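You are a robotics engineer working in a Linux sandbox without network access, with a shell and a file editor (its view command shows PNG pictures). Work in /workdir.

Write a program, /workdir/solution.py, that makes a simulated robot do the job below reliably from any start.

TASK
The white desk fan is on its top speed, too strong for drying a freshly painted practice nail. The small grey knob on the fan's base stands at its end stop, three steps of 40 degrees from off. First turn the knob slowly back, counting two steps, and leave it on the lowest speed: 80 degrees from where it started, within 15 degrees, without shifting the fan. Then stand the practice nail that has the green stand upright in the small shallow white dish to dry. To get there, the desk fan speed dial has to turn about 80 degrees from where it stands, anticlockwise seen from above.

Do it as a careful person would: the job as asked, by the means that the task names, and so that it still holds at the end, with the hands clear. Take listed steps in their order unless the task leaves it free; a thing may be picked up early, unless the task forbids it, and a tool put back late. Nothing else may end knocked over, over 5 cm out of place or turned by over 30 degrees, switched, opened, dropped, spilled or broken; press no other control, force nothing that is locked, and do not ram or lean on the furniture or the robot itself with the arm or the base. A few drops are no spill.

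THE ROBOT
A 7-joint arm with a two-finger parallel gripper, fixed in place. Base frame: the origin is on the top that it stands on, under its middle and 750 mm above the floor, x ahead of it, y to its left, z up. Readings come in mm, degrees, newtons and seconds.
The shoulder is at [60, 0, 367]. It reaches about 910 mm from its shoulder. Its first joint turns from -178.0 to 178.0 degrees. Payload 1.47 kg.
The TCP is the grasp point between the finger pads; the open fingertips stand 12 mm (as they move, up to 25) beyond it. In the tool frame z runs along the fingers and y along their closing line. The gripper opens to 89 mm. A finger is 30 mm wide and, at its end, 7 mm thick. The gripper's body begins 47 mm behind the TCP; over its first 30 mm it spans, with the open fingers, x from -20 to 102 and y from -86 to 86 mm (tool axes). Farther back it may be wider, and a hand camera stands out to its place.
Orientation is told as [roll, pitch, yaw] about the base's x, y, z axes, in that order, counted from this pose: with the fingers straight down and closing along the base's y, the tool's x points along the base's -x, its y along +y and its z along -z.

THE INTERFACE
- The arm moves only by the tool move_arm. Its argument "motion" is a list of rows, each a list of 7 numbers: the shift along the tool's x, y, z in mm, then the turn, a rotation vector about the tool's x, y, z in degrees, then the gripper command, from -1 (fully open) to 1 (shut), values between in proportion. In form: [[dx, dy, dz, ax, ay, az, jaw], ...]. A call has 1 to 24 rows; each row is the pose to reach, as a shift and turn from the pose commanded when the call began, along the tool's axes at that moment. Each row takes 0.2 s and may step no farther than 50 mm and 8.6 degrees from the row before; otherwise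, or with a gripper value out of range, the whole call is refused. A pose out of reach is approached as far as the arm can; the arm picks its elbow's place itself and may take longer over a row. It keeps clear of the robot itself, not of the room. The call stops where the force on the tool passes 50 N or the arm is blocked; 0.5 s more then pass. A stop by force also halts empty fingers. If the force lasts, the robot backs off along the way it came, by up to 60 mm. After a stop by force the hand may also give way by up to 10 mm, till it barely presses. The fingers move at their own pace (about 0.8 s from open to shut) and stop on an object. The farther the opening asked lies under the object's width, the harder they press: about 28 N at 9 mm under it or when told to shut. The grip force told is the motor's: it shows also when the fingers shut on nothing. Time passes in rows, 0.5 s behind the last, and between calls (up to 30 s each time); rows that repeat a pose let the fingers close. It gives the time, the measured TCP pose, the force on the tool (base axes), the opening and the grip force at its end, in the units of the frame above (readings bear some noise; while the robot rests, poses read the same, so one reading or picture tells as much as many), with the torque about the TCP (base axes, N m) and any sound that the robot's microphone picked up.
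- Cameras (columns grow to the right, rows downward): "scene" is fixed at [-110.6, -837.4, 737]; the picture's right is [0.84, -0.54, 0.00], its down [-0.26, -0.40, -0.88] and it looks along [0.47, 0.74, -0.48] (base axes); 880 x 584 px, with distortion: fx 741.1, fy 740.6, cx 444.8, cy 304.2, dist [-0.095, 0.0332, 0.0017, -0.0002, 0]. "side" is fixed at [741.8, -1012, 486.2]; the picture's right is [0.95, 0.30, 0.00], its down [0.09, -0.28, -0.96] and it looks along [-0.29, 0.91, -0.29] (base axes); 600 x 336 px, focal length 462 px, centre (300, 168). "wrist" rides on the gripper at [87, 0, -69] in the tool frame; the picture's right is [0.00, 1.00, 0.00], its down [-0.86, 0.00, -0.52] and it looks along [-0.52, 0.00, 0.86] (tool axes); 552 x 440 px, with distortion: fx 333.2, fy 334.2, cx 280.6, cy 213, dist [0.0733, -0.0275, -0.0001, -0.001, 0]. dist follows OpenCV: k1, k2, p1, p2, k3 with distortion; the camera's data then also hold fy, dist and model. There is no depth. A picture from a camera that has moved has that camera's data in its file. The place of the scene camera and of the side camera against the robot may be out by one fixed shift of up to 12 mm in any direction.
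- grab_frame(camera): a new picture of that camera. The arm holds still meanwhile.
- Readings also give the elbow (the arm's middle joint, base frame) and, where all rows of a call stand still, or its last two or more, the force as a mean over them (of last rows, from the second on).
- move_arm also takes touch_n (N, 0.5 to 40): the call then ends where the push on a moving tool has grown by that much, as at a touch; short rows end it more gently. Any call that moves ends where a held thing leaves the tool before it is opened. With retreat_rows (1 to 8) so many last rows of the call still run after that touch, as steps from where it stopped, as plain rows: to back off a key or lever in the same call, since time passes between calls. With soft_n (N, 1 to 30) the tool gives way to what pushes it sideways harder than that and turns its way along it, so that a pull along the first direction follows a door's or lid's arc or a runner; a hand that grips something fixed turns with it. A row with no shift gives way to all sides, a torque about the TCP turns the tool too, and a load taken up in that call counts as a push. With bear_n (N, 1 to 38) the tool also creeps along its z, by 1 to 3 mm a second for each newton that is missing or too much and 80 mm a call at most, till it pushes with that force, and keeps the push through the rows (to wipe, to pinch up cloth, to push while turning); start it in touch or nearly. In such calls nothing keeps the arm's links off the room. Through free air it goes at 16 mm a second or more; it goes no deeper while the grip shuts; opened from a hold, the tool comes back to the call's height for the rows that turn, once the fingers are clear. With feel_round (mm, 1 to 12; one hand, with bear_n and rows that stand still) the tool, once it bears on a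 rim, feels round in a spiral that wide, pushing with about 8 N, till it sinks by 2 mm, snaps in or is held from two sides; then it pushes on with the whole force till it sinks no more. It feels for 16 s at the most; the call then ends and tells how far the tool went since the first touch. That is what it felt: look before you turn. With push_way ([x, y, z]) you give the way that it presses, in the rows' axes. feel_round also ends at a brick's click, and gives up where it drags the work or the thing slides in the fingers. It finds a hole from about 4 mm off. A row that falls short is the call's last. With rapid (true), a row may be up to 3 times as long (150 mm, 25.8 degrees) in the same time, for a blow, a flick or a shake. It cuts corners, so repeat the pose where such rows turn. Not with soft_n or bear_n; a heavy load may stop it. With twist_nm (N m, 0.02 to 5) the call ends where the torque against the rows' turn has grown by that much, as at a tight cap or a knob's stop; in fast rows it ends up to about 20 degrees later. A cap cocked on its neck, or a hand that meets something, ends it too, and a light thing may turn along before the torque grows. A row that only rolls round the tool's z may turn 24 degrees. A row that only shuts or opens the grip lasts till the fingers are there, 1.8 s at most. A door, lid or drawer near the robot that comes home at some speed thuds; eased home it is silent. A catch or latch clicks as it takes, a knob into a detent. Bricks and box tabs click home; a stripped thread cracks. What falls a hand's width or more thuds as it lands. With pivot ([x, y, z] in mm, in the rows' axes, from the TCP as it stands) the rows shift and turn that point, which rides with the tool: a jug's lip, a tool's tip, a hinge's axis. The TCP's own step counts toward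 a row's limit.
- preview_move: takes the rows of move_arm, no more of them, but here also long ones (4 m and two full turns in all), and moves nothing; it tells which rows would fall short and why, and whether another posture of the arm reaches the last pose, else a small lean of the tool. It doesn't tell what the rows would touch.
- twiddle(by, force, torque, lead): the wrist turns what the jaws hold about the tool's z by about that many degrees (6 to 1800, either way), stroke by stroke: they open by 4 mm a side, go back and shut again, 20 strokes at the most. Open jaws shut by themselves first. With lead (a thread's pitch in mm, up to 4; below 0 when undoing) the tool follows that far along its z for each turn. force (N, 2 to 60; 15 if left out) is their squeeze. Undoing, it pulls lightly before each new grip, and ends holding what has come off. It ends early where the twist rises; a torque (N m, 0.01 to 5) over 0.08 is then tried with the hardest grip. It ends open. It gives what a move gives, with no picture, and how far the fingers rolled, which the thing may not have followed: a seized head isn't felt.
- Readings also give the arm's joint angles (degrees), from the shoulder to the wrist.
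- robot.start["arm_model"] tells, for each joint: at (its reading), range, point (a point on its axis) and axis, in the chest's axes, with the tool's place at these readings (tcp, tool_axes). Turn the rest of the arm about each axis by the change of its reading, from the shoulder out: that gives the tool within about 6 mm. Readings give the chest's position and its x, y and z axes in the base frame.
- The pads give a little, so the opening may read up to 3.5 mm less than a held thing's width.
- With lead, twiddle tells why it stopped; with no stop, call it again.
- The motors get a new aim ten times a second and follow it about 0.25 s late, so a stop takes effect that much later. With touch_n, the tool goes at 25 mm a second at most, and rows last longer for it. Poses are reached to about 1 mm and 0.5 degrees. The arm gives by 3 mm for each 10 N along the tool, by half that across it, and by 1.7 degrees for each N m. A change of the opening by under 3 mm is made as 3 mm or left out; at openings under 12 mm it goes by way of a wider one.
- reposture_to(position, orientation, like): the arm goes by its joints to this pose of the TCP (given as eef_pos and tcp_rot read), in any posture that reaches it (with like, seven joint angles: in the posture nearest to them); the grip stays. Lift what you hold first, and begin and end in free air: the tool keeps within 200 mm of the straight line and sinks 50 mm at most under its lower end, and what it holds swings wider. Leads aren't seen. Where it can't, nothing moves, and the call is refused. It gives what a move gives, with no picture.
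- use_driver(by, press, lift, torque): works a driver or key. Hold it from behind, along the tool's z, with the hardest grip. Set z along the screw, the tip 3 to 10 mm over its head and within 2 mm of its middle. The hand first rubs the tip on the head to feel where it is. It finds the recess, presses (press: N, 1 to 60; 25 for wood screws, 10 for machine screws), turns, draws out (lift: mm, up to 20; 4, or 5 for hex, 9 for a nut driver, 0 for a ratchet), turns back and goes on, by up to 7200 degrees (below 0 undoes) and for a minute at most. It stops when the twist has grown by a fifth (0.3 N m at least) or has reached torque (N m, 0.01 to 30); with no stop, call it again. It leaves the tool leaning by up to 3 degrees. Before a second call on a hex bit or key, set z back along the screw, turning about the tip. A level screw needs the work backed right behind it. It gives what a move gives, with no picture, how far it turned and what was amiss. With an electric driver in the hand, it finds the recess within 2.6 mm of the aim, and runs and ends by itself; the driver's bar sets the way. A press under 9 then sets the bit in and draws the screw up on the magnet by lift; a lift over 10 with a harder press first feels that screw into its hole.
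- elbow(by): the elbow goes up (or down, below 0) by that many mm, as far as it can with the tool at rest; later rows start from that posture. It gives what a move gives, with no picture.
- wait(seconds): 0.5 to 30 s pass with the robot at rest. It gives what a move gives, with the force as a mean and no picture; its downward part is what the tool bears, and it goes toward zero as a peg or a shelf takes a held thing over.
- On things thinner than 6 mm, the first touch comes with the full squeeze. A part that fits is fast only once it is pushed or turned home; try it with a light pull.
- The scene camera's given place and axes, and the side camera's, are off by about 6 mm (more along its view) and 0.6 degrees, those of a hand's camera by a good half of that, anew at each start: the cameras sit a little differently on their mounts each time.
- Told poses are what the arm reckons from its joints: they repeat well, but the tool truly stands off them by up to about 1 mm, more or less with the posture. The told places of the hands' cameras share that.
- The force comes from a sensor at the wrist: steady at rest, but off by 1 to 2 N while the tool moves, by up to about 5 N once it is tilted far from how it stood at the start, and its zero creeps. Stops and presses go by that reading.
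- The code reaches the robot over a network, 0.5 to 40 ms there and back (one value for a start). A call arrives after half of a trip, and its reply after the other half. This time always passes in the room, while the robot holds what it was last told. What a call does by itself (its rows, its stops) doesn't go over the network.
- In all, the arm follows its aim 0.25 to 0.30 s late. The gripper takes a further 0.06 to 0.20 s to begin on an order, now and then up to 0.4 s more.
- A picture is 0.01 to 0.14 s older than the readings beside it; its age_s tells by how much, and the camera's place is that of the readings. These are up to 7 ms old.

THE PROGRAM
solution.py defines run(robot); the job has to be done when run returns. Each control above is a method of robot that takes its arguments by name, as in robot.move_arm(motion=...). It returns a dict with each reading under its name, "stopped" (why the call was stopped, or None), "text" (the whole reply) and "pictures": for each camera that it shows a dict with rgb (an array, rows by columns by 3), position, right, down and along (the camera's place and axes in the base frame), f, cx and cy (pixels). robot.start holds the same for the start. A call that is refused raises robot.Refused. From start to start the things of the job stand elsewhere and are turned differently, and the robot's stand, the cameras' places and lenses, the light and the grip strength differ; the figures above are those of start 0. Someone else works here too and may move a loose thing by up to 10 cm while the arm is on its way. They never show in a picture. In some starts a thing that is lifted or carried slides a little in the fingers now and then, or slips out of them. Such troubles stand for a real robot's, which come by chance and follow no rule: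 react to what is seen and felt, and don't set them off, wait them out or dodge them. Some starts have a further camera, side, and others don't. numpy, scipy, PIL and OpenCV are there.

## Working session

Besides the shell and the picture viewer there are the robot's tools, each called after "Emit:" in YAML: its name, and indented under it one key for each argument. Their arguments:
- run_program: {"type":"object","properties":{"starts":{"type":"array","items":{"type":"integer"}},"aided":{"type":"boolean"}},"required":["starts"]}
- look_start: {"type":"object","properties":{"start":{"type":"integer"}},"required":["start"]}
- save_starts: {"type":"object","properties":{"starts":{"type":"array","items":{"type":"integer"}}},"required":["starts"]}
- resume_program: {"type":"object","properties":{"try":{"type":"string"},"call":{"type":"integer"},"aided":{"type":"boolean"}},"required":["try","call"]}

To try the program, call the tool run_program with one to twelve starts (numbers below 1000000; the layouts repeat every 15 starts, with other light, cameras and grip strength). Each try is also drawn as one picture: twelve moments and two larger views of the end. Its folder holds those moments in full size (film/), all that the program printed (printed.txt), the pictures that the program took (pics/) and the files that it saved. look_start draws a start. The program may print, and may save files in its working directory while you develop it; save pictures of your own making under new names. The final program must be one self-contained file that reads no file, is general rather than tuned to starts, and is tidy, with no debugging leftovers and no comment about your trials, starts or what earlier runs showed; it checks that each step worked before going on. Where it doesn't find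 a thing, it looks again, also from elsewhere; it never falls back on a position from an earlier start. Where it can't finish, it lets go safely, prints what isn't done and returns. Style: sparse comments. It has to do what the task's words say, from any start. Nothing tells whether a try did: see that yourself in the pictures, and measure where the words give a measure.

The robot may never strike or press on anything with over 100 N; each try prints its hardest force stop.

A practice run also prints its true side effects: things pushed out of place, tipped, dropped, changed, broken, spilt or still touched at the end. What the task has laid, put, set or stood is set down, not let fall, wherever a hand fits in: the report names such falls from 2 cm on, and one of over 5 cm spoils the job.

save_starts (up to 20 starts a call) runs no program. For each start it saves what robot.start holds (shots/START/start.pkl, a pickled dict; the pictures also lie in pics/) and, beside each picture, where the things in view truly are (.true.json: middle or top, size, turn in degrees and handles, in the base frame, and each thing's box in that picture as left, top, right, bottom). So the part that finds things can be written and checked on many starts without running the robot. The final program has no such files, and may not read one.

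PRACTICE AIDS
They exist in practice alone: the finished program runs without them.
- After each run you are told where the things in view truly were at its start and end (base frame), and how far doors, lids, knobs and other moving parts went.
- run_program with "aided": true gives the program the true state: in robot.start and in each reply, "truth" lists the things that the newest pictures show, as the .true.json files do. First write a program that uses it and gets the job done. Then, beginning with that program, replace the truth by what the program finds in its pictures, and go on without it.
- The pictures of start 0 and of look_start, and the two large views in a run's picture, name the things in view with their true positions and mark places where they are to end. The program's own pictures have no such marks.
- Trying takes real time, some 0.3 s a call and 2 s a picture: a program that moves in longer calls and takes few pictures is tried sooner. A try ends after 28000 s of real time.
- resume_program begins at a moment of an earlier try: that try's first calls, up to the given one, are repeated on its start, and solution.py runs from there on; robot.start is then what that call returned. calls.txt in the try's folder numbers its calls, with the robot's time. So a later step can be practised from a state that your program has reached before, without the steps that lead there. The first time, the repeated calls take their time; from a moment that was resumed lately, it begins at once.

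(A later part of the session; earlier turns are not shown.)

Emit:
run_program:
  starts: [53,54,55,56,57,58,59,63]

```text
start 53: the program ran to its end; ended at 119 s after 79 calls; force stops 0; side effects: none; picture: runs/015_start53/film.png
truly, at the start (base frame, mm): desk fan speed dial middle [635.0, 303.0, 48.0], turned to 120.0 degrees (shut 0.0, open 120.0); practice nail on a green stand middle [376.0, 162.0, 16.0], turned -35.0 degrees; trinket dish middle [554.0, 114.0, 12.0], turned 76.0 degrees; kettle lid middle [365.0, 436.0, 215.0], turned to -0.0 degrees (shut 0.0, open 82.0); sixty second key middle [167.0, 395.0, 88.0], slid to -0.0 (shut 0.0, open 2.0); pink gel pot lid middle [287.0, 273.0, 19.0], turned 2.0 degrees; red gel pot lid middle [225.0, 265.0, 19.0], turned -10.0 degrees; blue gel pot lid middle [349.0, 265.0, 19.0], turned 14.0 degrees; pink gel pot middle [287.0, 273.0, 11.0], turned 2.0 degrees; red gel pot middle [225.0, 265.0, 11.0], turned -10.0 degrees; blue gel pot middle [349.0, 265.0, 11.0], turned 14.0 degrees; practice nail on a black stand middle [275.0, 182.0, 16.0], turned 90.0 degrees; kettle middle [393.0, 435.0, 114.0], turned 0.0 degrees; practice nail on a white stand middle [220.0, 182.0, 16.0], turned 90.0 degrees; kettle switch middle [417.0, 338.0, 38.0], turned to 0.0 degrees (shut 0.0, open 14.0); thirty second key middle [73.0, 395.0, 88.0], slid to -0.0 (shut 0.0, open 2.0)
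truly, at the end (base frame, mm): desk fan speed dial middle [635.0, 302.0, 48.0], turned to 40.1 degrees (shut 0.0, open 120.0); practice nail on a green stand middle [553.0, 113.0, 24.0], turned -24.0 degrees; trinket dish middle [554.0, 114.0, 12.0], turned 76.0 degrees; desk fan vanes middle [651.0, 324.0, 266.0], turned to 390024.2 degrees (shut 0.0, open 180.0); desk fan middle [671.0, 361.0, 201.0], turned -30.0 degrees; kettle switch middle [417.0, 338.0, 38.0], turned to 0.0 degrees (shut 0.0, open 14.0); blue gel pot lid middle [349.0, 265.0, 19.0], turned 14.0 degrees; blue gel pot middle [349.0, 265.0, 11.0], turned 14.0 degrees; practice nail on a black stand middle [275.0, 182.0, 16.0], turned 90.0 degrees; pink gel pot lid middle [287.0, 273.0, 19.0], turned 2.0 degrees; pink gel pot middle [287.0, 273.0, 11.0], turned 2.0 degrees; kettle middle [393.0, 435.0, 114.0], turned 0.0 degrees; practice nail on a white stand middle [220.0, 182.0, 16.0], turned 90.0 degrees; kettle lid middle [365.0, 436.0, 215.0], turned to -0.0 degrees (shut 0.0, open 82.0); red gel pot lid middle [225.0, 265.0, 19.0], turned -10.0 degrees; red gel pot middle [225.0, 265.0, 11.0], turned -10.0 degrees
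truly, parts that move: desk fan speed dial turns from 0 (shut) to 120 (open) degrees: 120 at the start, 40.1 to 120 on the way, 40.1 at the end; kettle lid turns from 0 (shut) to 82 (open) degrees: -0 at the start, -0 to -0 on the way, -0 at the end; sixty second key slides from 0 (shut) to 2 (open) mm: -0 at the start, -0 to -0 on the way, -0 at the end; kettle switch turns from 0 (shut) to 14 (open) degrees: 0 at the start, 0 to 0 on the way, 0 at the end; thirty second key slides from 0 (shut) to 2 (open) mm: -0 at the start, -0 to -0 on the way, -0 at the end; desk fan vanes turns from 0 (shut) to 180 (open) degrees: 45353.3 at the start, 45353.3 to 390024 on the way, 390024 at the end; blue case clasp button slides from 0 (shut) to 2 (open) mm: -0 at the start, -0 to -0 on the way, -0 at the end; blue set large clipper elastic slides from 0 (shut) to 6 (open) mm: 2.4 at the start, 2.4 to 2.4 on the way, 2.4 at the end
Done: the fan is on its lowest speed and the green nail stands in the dish.

start 54: the program ran to its end; ended at 149 s after 104 calls; force stops 0; side effects: none; picture: runs/015_start54/film.png
truly, at the start (base frame, mm): desk fan speed dial middle [685.0, 303.0, 48.0], turned to 120.0 degrees (shut 0.0, open 120.0); practice nail on a green stand middle [405.0, 82.0, 16.0], turned -41.0 degrees; trinket dish middle [619.0, 77.0, 12.0], turned 55.0 degrees; kettle lid middle [415.0, 436.0, 215.0], turned to -0.0 degrees (shut 0.0, open 82.0); blue gel pot lid middle [399.0, 265.0, 19.0], turned 14.0 degrees; pink gel pot lid middle [337.0, 273.0, 19.0], turned 2.0 degrees; blue gel pot middle [399.0, 265.0, 11.0], turned 14.0 degrees; kettle switch middle [467.0, 338.0, 38.0], turned to 0.0 degrees (shut 0.0, open 14.0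); pink gel pot middle [337.0, 273.0, 11.0], turned 2.0 degrees; practice nail on a black stand middle [325.0, 182.0, 16.0], turned 90.0 degrees; red gel pot lid middle [275.0, 265.0, 19.0], turned -10.0 degrees; red gel pot middle [275.0, 265.0, 11.0], turned -10.0 degrees; practice nail on a white stand middle [270.0, 182.0, 16.0], turned 90.0 degrees; kettle middle [443.0, 435.0, 114.0], turned 0.0 degrees; sixty second key middle [217.0, 395.0, 88.0], slid to -0.0 (shut 0.0, open 2.0); kettle base middle [412.0, 435.0, 12.0], turned 0.0 degrees
truly, at the end (base frame, mm): desk fan speed dial middle [685.0, 302.0, 48.0], turned to 40.1 degrees (shut 0.0, open 120.0); practice nail on a green stand middle [618.0, 79.0, 24.0], turned -41.0 degrees; trinket dish middle [619.0, 77.0, 12.0], turned 55.0 degrees; desk fan vanes middle [701.0, 324.0, 266.0], turned to 467087.9 degrees (shut 0.0, open 180.0); desk fan middle [721.0, 361.0, 201.0], turned -30.0 degrees; blue gel pot lid middle [399.0, 265.0, 19.0], turned 14.0 degrees; kettle switch middle [467.0, 338.0, 38.0], turned to 0.0 degrees (shut 0.0, open 14.0); blue gel pot middle [399.0, 265.0, 11.0], turned 14.0 degrees; practice nail on a black stand middle [325.0, 182.0, 16.0], turned 90.0 degrees; pink gel pot lid middle [337.0, 273.0, 19.0], turned 2.0 degrees; pink gel pot middle [337.0, 273.0, 11.0], turned 2.0 degrees; practice nail on a white stand middle [270.0, 182.0, 16.0], turned 90.0 degrees; kettle middle [443.0, 435.0, 114.0], turned 0.0 degrees; red gel pot lid middle [275.0, 265.0, 19.0], turned -10.0 degrees; kettle lid middle [415.0, 436.0, 215.0], turned to -0.0 degrees (shut 0.0, open 82.0); red gel pot middle [275.0, 265.0, 11.0], turned -10.0 degrees
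truly, parts that move: desk fan speed dial turns from 0 (shut) to 120 (open) degrees: 120 at the start, 40.1 to 120 on the way, 40.1 at the end; kettle lid turns from 0 (shut) to 82 (open) degrees: -0 at the start, -0 to -0 on the way, -0 at the end; kettle switch turns from 0 (shut) to 14 (open) degrees: 0 at the start, 0 to 0 on the way, 0 at the end; sixty second key slides from 0 (shut) to 2 (open) mm: -0 at the start, -0 to -0 on the way, -0 at the end; desk fan vanes turns from 0 (shut) to 180 (open) degrees: 32325.6 at the start, 32325.6 to 467088 on the way, 467088 at the end; blue case clasp button slides from 0 (shut) to 2 (open) mm: -0 at the start, -0 to -0 on the way, -0 at the end; blue set large clipper elastic slides from 0 (shut) to 6 (open) mm: 2.4 at the start, 2.4 to 2.4 on the way, 2.4 at the end; blue set large nail clipper jaw turns from 0 (shut) to 2 (open) degrees: -0 at the start, -0 to -0 on the way, -0 at the end
Looking for the nail again: stopped in row 6: the held thing left the tool; the commanded pose is now the measured one
Done: the fan is on its lowest speed and the green nail stands in the dish.

start 55: the program ran to its end; ended at 114 s after 79 calls; force stops 0; side effects: none; picture: runs/015_start55/film.png
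truly, at the start (base frame, mm): desk fan speed dial middle [635.0, 303.0, 48.0], turned to 120.0 degrees (shut 0.0, open 120.0); practice nail on a green stand middle [384.0, 136.0, 16.0], turned 143.0 degrees; trinket dish middle [399.0, -7.0, 12.0], turned 12.0 degrees; desk fan vanes middle [651.0, 324.0, 266.0], turned to 26126.9 degrees (shut 0.0, open 180.0); desk fan middle [671.0, 361.0, 201.0], turned -30.0 degrees; blue gel pot lid middle [349.0, 265.0, 19.0], turned 14.0 degrees; kettle switch middle [417.0, 338.0, 38.0], turned to 0.0 degrees (shut 0.0, open 14.0); blue gel pot middle [349.0, 265.0, 11.0], turned 14.0 degrees; practice nail on a black stand middle [275.0, 182.0, 16.0], turned 90.0 degrees; kettle lid middle [365.0, 436.0, 215.0], turned to -0.0 degrees (shut 0.0, open 82.0); pink gel pot lid middle [287.0, 273.0, 19.0], turned 2.0 degrees; pink gel pot middle [287.0, 273.0, 11.0], turned 2.0 degrees; kettle middle [393.0, 435.0, 114.0], turned 0.0 degrees; practice nail on a white stand middle [220.0, 182.0, 16.0], turned 90.0 degrees; red gel pot lid middle [225.0, 265.0, 19.0], turned -10.0 degrees; red gel pot middle [225.0, 265.0, 11.0], turned -10.0 degrees
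truly, at the end (base frame, mm): desk fan speed dial middle [635.0, 303.0, 48.0], turned to 39.7 degrees (shut 0.0, open 120.0); practice nail on a green stand middle [400.0, -7.0, 24.0], turned 142.0 degrees; trinket dish middle [399.0, -7.0, 12.0], turned 12.0 degrees; practice nail on a black stand middle [275.0, 182.0, 16.0], turned 90.0 degrees; practice nail on a white stand middle [220.0, 182.0, 16.0], turned 90.0 degrees; blue gel pot lid middle [349.0, 265.0, 19.0], turned 14.0 degrees; blue gel pot middle [349.0, 265.0, 11.0], turned 14.0 degrees; pink gel pot lid middle [287.0, 273.0, 19.0], turned 2.0 degrees; pink gel pot middle [287.0, 273.0, 11.0], turned 2.0 degrees; red gel pot lid middle [225.0, 265.0, 19.0], turned -10.0 degrees; red gel pot middle [225.0, 265.0, 11.0], turned -10.0 degrees; kettle switch middle [417.0, 338.0, 38.0], turned to 0.0 degrees (shut 0.0, open 14.0); blue case clasp button middle [144.0, 208.0, 8.0], slid to -0.0 (shut 0.0, open 2.0); blue set large clipper elastic middle [126.0, 192.0, 6.0], slid to 2.4 (shut 0.0, open 6.0); blue set large nail clipper jaw middle [126.0, 196.0, 6.0], turned to -0.0 degrees (shut 0.0, open 2.0); blue set large nail clipper lever middle [126.0, 197.0, 7.0], turned to -0.0 degrees (shut 0.0, open 174.0)
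truly, parts that move: desk fan speed dial turns from 0 (shut) to 120 (open) degrees: 120 at the start, 39.6 to 120 on the way, 39.7 at the end; desk fan vanes turns from 0 (shut) to 180 (open) degrees: 26126.9 at the start, 26126.9 to 225073 on the way, 225073 at the end; kettle switch turns from 0 (shut) to 14 (open) degrees: 0 at the start, 0 to 0 on the way, 0 at the end; kettle lid turns from 0 (shut) to 82 (open) degrees: -0 at the start, -0 to -0 on the way, -0 at the end; blue case clasp button slides from 0 (shut) to 2 (open) mm: -0 at the start, -0 to -0 on the way, -0 at the end; blue set large clipper elastic slides from 0 (shut) to 6 (open) mm: 2.4 at the start, 2.4 to 2.4 on the way, 2.4 at the end; blue set large nail clipper jaw turns from 0 (shut) to 2 (open) degrees: -0 at the start, -0 to -0 on the way, -0 at the end; blue set large nail clipper lever turns from 0 (shut) to 174 (open) degrees: -0 at the start, -0 to -0 on the way, -0 at the end
Done: the fan is on its lowest speed and the green nail stands in the dish.

start 56: the program ran to its end; ended at 118 s after 79 calls; force stops 0; side effects: none; picture: runs/015_start56/film.png
truly, at the start (base frame, mm): desk fan speed dial middle [635.0, 303.0, 48.0], turned to 120.0 degrees (shut 0.0, open 120.0); practice nail on a green stand middle [450.0, 181.0, 16.0], turned -78.0 degrees; trinket dish middle [595.0, 23.0, 12.0], turned 119.0 degrees; kettle lid middle [365.0, 436.0, 215.0], turned to -0.0 degrees (shut 0.0, open 82.0); sixty second key middle [167.0, 395.0, 88.0], slid to -0.0 (shut 0.0, open 2.0); kettle middle [393.0, 435.0, 114.0], turned 0.0 degrees; pink gel pot lid middle [287.0, 273.0, 19.0], turned 2.0 degrees; blue gel pot lid middle [349.0, 265.0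, 19.0], turned 14.0 degrees; kettle switch middle [417.0, 338.0, 38.0], turned to 0.0 degrees (shut 0.0, open 14.0); red gel pot lid middle [225.0, 265.0, 19.0], turned -10.0 degrees; pink gel pot middle [287.0, 273.0, 11.0], turned 2.0 degrees; blue gel pot middle [349.0, 265.0, 11.0], turned 14.0 degrees; red gel pot middle [225.0, 265.0, 11.0], turned -10.0 degrees; practice nail on a black stand middle [275.0, 182.0, 16.0], turned 90.0 degrees; thirty second key middle [73.0, 395.0, 88.0], slid to -0.0 (shut 0.0, open 2.0); kettle base middle [362.0, 435.0, 12.0], turned 0.0 degrees
truly, at the end (base frame, mm): desk fan speed dial middle [635.0, 302.0, 48.0], turned to 39.8 degrees (shut 0.0, open 120.0); practice nail on a green stand middle [597.0, 22.0, 24.0], turned -76.0 degrees; trinket dish middle [595.0, 23.0, 12.0], turned 119.0 degrees; desk fan vanes middle [651.0, 324.0, 266.0], turned to 231278.7 degrees (shut 0.0, open 180.0); desk fan middle [671.0, 361.0, 201.0], turned -30.0 degrees; blue gel pot lid middle [349.0, 265.0, 19.0], turned 14.0 degrees; blue gel pot middle [349.0, 265.0, 11.0], turned 14.0 degrees; kettle switch middle [417.0, 338.0, 38.0], turned to 0.0 degrees (shut 0.0, open 14.0); practice nail on a black stand middle [275.0, 182.0, 16.0], turned 90.0 degrees; pink gel pot lid middle [287.0, 273.0, 19.0], turned 2.0 degrees; pink gel pot middle [287.0, 273.0, 11.0], turned 2.0 degrees
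truly, parts that move: desk fan speed dial turns from 0 (shut) to 120 (open) degrees: 120 at the start, 39.8 to 120 on the way, 39.8 at the end; kettle lid turns from 0 (shut) to 82 (open) degrees: -0 at the start, -0 to -0 on the way, -0 at the end; sixty second key slides from 0 (shut) to 2 (open) mm: -0 at the start, -0 to -0 on the way, -0 at the end; kettle switch turns from 0 (shut) to 14 (open) degrees: 0 at the start, 0 to 0 on the way, 0 at the end; thirty second key slides from 0 (shut) to 2 (open) mm: -0 at the start, -0 to -0 on the way, -0 at the end; desk fan vanes turns from 0 (shut) to 180 (open) degrees: 45901.3 at the start, 45901.3 to 231279 on the way, 231279 at the end; blue case clasp button slides from 0 (shut) to 2 (open) mm: -0 at the start, -0 to -0 on the way, -0 at the end; blue set large clipper elastic slides from 0 (shut) to 6 (open) mm: 2.4 at the start, 2.4 to 2.4 on the way, 2.4 at the end
Done: the fan is on its lowest speed and the green nail stands in the dish.

start 57: the program ran to its end; ended at 117 s after 79 calls; force stops 0; side effects: none; picture: runs/015_start57/film.png
truly, at the start (base frame, mm): desk fan speed dial middle [635.0, 303.0, 48.0], turned to 120.0 degrees (shut 0.0, open 120.0); practice nail on a green stand middle [357.0, 183.0, 16.0], turned 44.0 degrees; trinket dish middle [676.0, 12.0, 12.0], turned 38.0 degrees
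truly, at the end (base frame, mm): desk fan speed dial middle [635.0, 302.0, 48.0], turned to 40.1 degrees (shut 0.0, open 120.0); practice nail on a green stand middle [677.0, 11.0, 24.0], turned 44.0 degrees; trinket dish middle [676.0, 12.0, 12.0], turned 38.0 degrees; desk fan vanes middle [651.0, 324.0, 266.0], turned to 376294.1 degrees (shut 0.0, open 180.0); desk fan middle [671.0, 361.0, 201.0], turned -30.0 degrees
truly, parts that move: desk fan speed dial turns from 0 (shut) to 120 (open) degrees: 120 at the start, 40 to 120 on the way, 40.1 at the end; desk fan vanes turns from 0 (shut) to 180 (open) degrees: 33548.3 at the start, 33548.3 to 376294 on the way, 376294 at the end; kettle switch turns from 0 (shut) to 14 (open) degrees: 0 at the start, 0 to 0 on the way, 0 at the end; kettle lid turns from 0 (shut) to 82 (open) degrees: -0 at the start, -0 to -0 on the way, -0 at the end; blue case clasp button slides from 0 (shut) to 2 (open) mm: -0 at the start, -0 to -0 on the way, -0 at the end; blue set large clipper elastic slides from 0 (shut) to 6 (open) mm: 2.4 at the start, 2.4 to 2.4 on the way, 2.4 at the end; blue set large nail clipper lever turns from 0 (shut) to 174 (open) degrees: -0 at the start, -0 to -0 on the way, -0 at the end; blue set large nail clipper jaw turns from 0 (shut) to 2 (open) degrees: -0 at the start, -0 to -0 on the way, -0 at the end
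Done: the fan is on its lowest speed and the green nail stands in the dish.

start 58: the program ran to its end; ended at 120 s after 80 calls; force stops 0; side effects: none; picture: runs/015_start58/film.png
truly, at the start (base frame, mm): desk fan speed dial middle [635.0, 303.0, 48.0], turned to 120.0 degrees (shut 0.0, open 120.0); practice nail on a green stand middle [387.0, 188.0, 16.0], turned 112.0 degrees; trinket dish middle [697.0, -24.0, 12.0], turned 175.0 degrees; kettle lid middle [365.0, 436.0, 215.0], turned to -0.0 degrees (shut 0.0, open 82.0); kettle middle [393.0, 435.0, 114.0], turned 0.0 degrees; blue gel pot lid middle [349.0, 265.0, 19.0], turned 14.0 degrees; pink gel pot lid middle [287.0, 273.0, 19.0], turned 2.0 degrees; kettle switch middle [417.0, 338.0, 38.0], turned to 0.0 degrees (shut 0.0, open 14.0); blue gel pot middle [349.0, 265.0, 11.0], turned 14.0 degrees; pink gel pot middle [287.0, 273.0, 11.0], turned 2.0 degrees; sixty second key middle [167.0, 395.0, 88.0], slid to -0.0 (shut 0.0, open 2.0); red gel pot lid middle [225.0, 265.0, 19.0], turned -10.0 degrees; red gel pot middle [225.0, 265.0, 11.0], turned -10.0 degrees; practice nail on a black stand middle [275.0, 182.0, 16.0], turned 90.0 degrees; kettle base middle [362.0, 435.0, 12.0], turned 0.0 degrees; practice nail on a white stand middle [220.0, 182.0, 16.0], turned 90.0 degrees
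truly, at the end (base frame, mm): desk fan speed dial middle [635.0, 302.0, 48.0], turned to 39.7 degrees (shut 0.0, open 120.0); practice nail on a green stand middle [699.0, -24.0, 24.0], turned 111.0 degrees; trinket dish middle [697.0, -24.0, 12.0], turned 175.0 degrees; desk fan vanes middle [651.0, 324.0, 266.0], turned to 230724.4 degrees (shut 0.0, open 180.0); desk fan middle [671.0, 361.0, 201.0], turned -30.0 degrees
truly, parts that move: desk fan speed dial turns from 0 (shut) to 120 (open) degrees: 120 at the start, 39.5 to 120 on the way, 39.7 at the end; kettle lid turns from 0 (shut) to 82 (open) degrees: -0 at the start, -0 to -0 on the way, -0 at the end; kettle switch turns from 0 (shut) to 14 (open) degrees: 0 at the start, 0 to 0 on the way, 0 at the end; sixty second key slides from 0 (shut) to 2 (open) mm: -0 at the start, -0 to -0 on the way, -0 at the end; desk fan vanes turns from 0 (shut) to 180 (open) degrees: 32662.9 at the start, 32662.9 to 230724 on the way, 230724 at the end; blue case clasp button slides from 0 (shut) to 2 (open) mm: -0 at the start, -0 to -0 on the way, -0 at the end; blue set large clipper elastic slides from 0 (shut) to 6 (open) mm: 2.4 at the start, 2.4 to 2.4 on the way, 2.4 at the end; blue set large nail clipper lever turns from 0 (shut) to 174 (open) degrees: -0 at the start, -0 to -0 on the way, -0 at the end
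Done: the fan is on its lowest speed and the green nail stands in the dish.

start 59: the program ran to its end; ended at 114 s after 78 calls; force stops 0; side effects: none; picture: runs/015_start59/film.png
truly, at the start (base frame, mm): desk fan speed dial middle [685.0, 303.0, 48.0], turned to 120.0 degrees (shut 0.0, open 120.0); practice nail on a green stand middle [461.0, 286.0, 16.0], turned 178.0 degrees; trinket dish middle [410.0, -2.0, 12.0], turned 22.0 degrees; practice nail on a black stand middle [325.0, 182.0, 16.0], turned 90.0 degrees; practice nail on a white stand middle [270.0, 182.0, 16.0], turned 90.0 degrees; blue gel pot lid middle [399.0, 265.0, 19.0], turned 14.0 degrees
truly, at the end (base frame, mm): desk fan speed dial middle [685.0, 302.0, 48.0], turned to 39.8 degrees (shut 0.0, open 120.0); practice nail on a green stand middle [411.0, -3.0, 24.0], turned 177.0 degrees; trinket dish middle [410.0, -2.0, 12.0], turned 22.0 degrees; practice nail on a black stand middle [325.0, 182.0, 16.0], turned 90.0 degrees; practice nail on a white stand middle [270.0, 182.0, 16.0], turned 90.0 degrees; blue gel pot lid middle [399.0, 265.0, 19.0], turned 14.0 degrees; blue gel pot middle [399.0, 265.0, 11.0], turned 14.0 degrees; pink gel pot lid middle [337.0, 273.0, 19.0], turned 2.0 degrees; pink gel pot middle [337.0, 273.0, 11.0], turned 2.0 degrees; red gel pot lid middle [275.0, 265.0, 19.0], turned -10.0 degrees; red gel pot middle [275.0, 265.0, 11.0], turned -10.0 degrees; blue case clasp button middle [194.0, 208.0, 8.0], slid to -0.0 (shut 0.0, open 2.0); blue set large clipper elastic middle [176.0, 192.0, 6.0], slid to 2.4 (shut 0.0, open 6.0); large nail clipper middle [176.0, 190.0, 4.0], turned 93.0 degrees; blue set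 large nail clipper jaw middle [176.0, 196.0, 6.0], turned to -0.0 degrees (shut 0.0, open 2.0); blue set large nail clipper lever middle [176.0, 197.0, 7.0], turned to -0.0 degrees (shut 0.0, open 174.0)
truly, parts that move: desk fan speed dial turns from 0 (shut) to 120 (open) degrees: 120 at the start, 39.8 to 120 on the way, 39.8 at the end; desk fan vanes turns from 0 (shut) to 180 (open) degrees: 31650.9 at the start, 31650.9 to 215172 on the way, 215172 at the end; kettle switch turns from 0 (shut) to 14 (open) degrees: 0 at the start, 0 to 0 on the way, 0 at the end; kettle lid turns from 0 (shut) to 82 (open) degrees: -0 at the start, -0 to -0 on the way, -0 at the end; sixty second key slides from 0 (shut) to 2 (open) mm: -0 at the start, -0 to -0 on the way, -0 at the end; blue case clasp button slides from 0 (shut) to 2 (open) mm: -0 at the start, -0 to -0 on the way, -0 at the end; blue set large clipper elastic slides from 0 (shut) to 6 (open) mm: 2.4 at the start, 2.4 to 2.4 on the way, 2.4 at the end; blue set large nail clipper jaw turns from 0 (shut) to 2 (open) degrees: -0 at the start, -0 to -0 on the way, -0 at the end
Done: the fan is on its lowest speed and the green nail stands in the dish.

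start 63: the program ran to its end; ended at 116 s after 79 calls; force stops 0; side effects: none; picture: runs/015_start63/film.png
truly, at the start (base frame, mm): desk fan speed dial middle [585.0, 303.0, 48.0], turned to 120.0 degrees (shut 0.0, open 120.0); practice nail on a green stand middle [248.0, 112.0, 16.0], turned 8.0 degrees; trinket dish middle [515.0, -47.0, 12.0], turned 170.0 degrees; kettle lid middle [315.0, 436.0, 215.0], turned to -0.0 degrees (shut 0.0, open 82.0); desk fan vanes middle [601.0, 324.0, 266.0], turned to 26169.1 degrees (shut 0.0, open 180.0); kettle middle [343.0, 435.0, 114.0], turned 0.0 degrees; kettle switch middle [367.0, 338.0, 38.0], turned to 0.0 degrees (shut 0.0, open 14.0); blue gel pot lid middle [299.0, 265.0, 19.0], turned 14.0 degrees; desk fan middle [621.0, 361.0, 201.0], turned -30.0 degrees; blue gel pot middle [299.0, 265.0, 11.0], turned 14.0 degrees; kettle base middle [312.0, 435.0, 12.0], turned 0.0 degrees; pink gel pot lid middle [237.0, 273.0, 19.0], turned 2.0 degrees; pink gel pot middle [237.0, 273.0, 11.0], turned 2.0 degrees; red gel pot lid middle [175.0, 265.0, 19.0], turned -10.0 degrees; practice nail on a black stand middle [225.0, 182.0, 16.0], turned 90.0 degrees; sixty second key middle [117.0, 395.0, 88.0], slid to -0.0 (shut 0.0, open 2.0)
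truly, at the end (base frame, mm): desk fan speed dial middle [585.0, 302.0, 48.0], turned to 39.9 degrees (shut 0.0, open 120.0); practice nail on a green stand middle [518.0, -48.0, 24.0], turned 3.0 degrees; trinket dish middle [515.0, -47.0, 12.0], turned 170.0 degrees; desk fan vanes middle [601.0, 324.0, 266.0], turned to 230071.6 degrees (shut 0.0, open 180.0); practice nail on a black stand middle [225.0, 182.0, 16.0], turned 90.0 degrees; blue gel pot lid middle [299.0, 265.0, 19.0], turned 14.0 degrees; blue gel pot middle [299.0, 265.0, 11.0], turned 14.0 degrees; desk fan middle [621.0, 361.0, 201.0], turned -30.0 degrees; kettle switch middle [367.0, 338.0, 38.0], turned to 0.0 degrees (shut 0.0, open 14.0)
truly, parts that move: desk fan speed dial turns from 0 (shut) to 120 (open) degrees: 120 at the start, 39.9 to 120 on the way, 39.9 at the end; kettle lid turns from 0 (shut) to 82 (open) degrees: -0 at the start, -0 to -0 on the way, -0 at the end; desk fan vanes turns from 0 (shut) to 180 (open) degrees: 26169.1 at the start, 26169.1 to 230072 on the way, 230072 at the end; kettle switch turns from 0 (shut) to 14 (open) degrees: 0 at the start, 0 to 0 on the way, 0 at the end; sixty second key slides from 0 (shut) to 2 (open) mm: -0 at the start, -0 to -0 on the way, -0 at the end; blue case clasp button slides from 0 (shut) to 2 (open) mm: -0 at the start, -0 to -0 on the way, -0 at the end; blue set large clipper elastic slides from 0 (shut) to 6 (open) mm: 2.4 at the start, 2.4 to 2.4 on the way, 2.4 at the end; blue set large nail clipper jaw turns from 0 (shut) to 2 (open) degrees: -0 at the start, -0 to -0 on the way, -0 at the end
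Done: the fan is on its lowest speed and the green nail stands in the dish.
```

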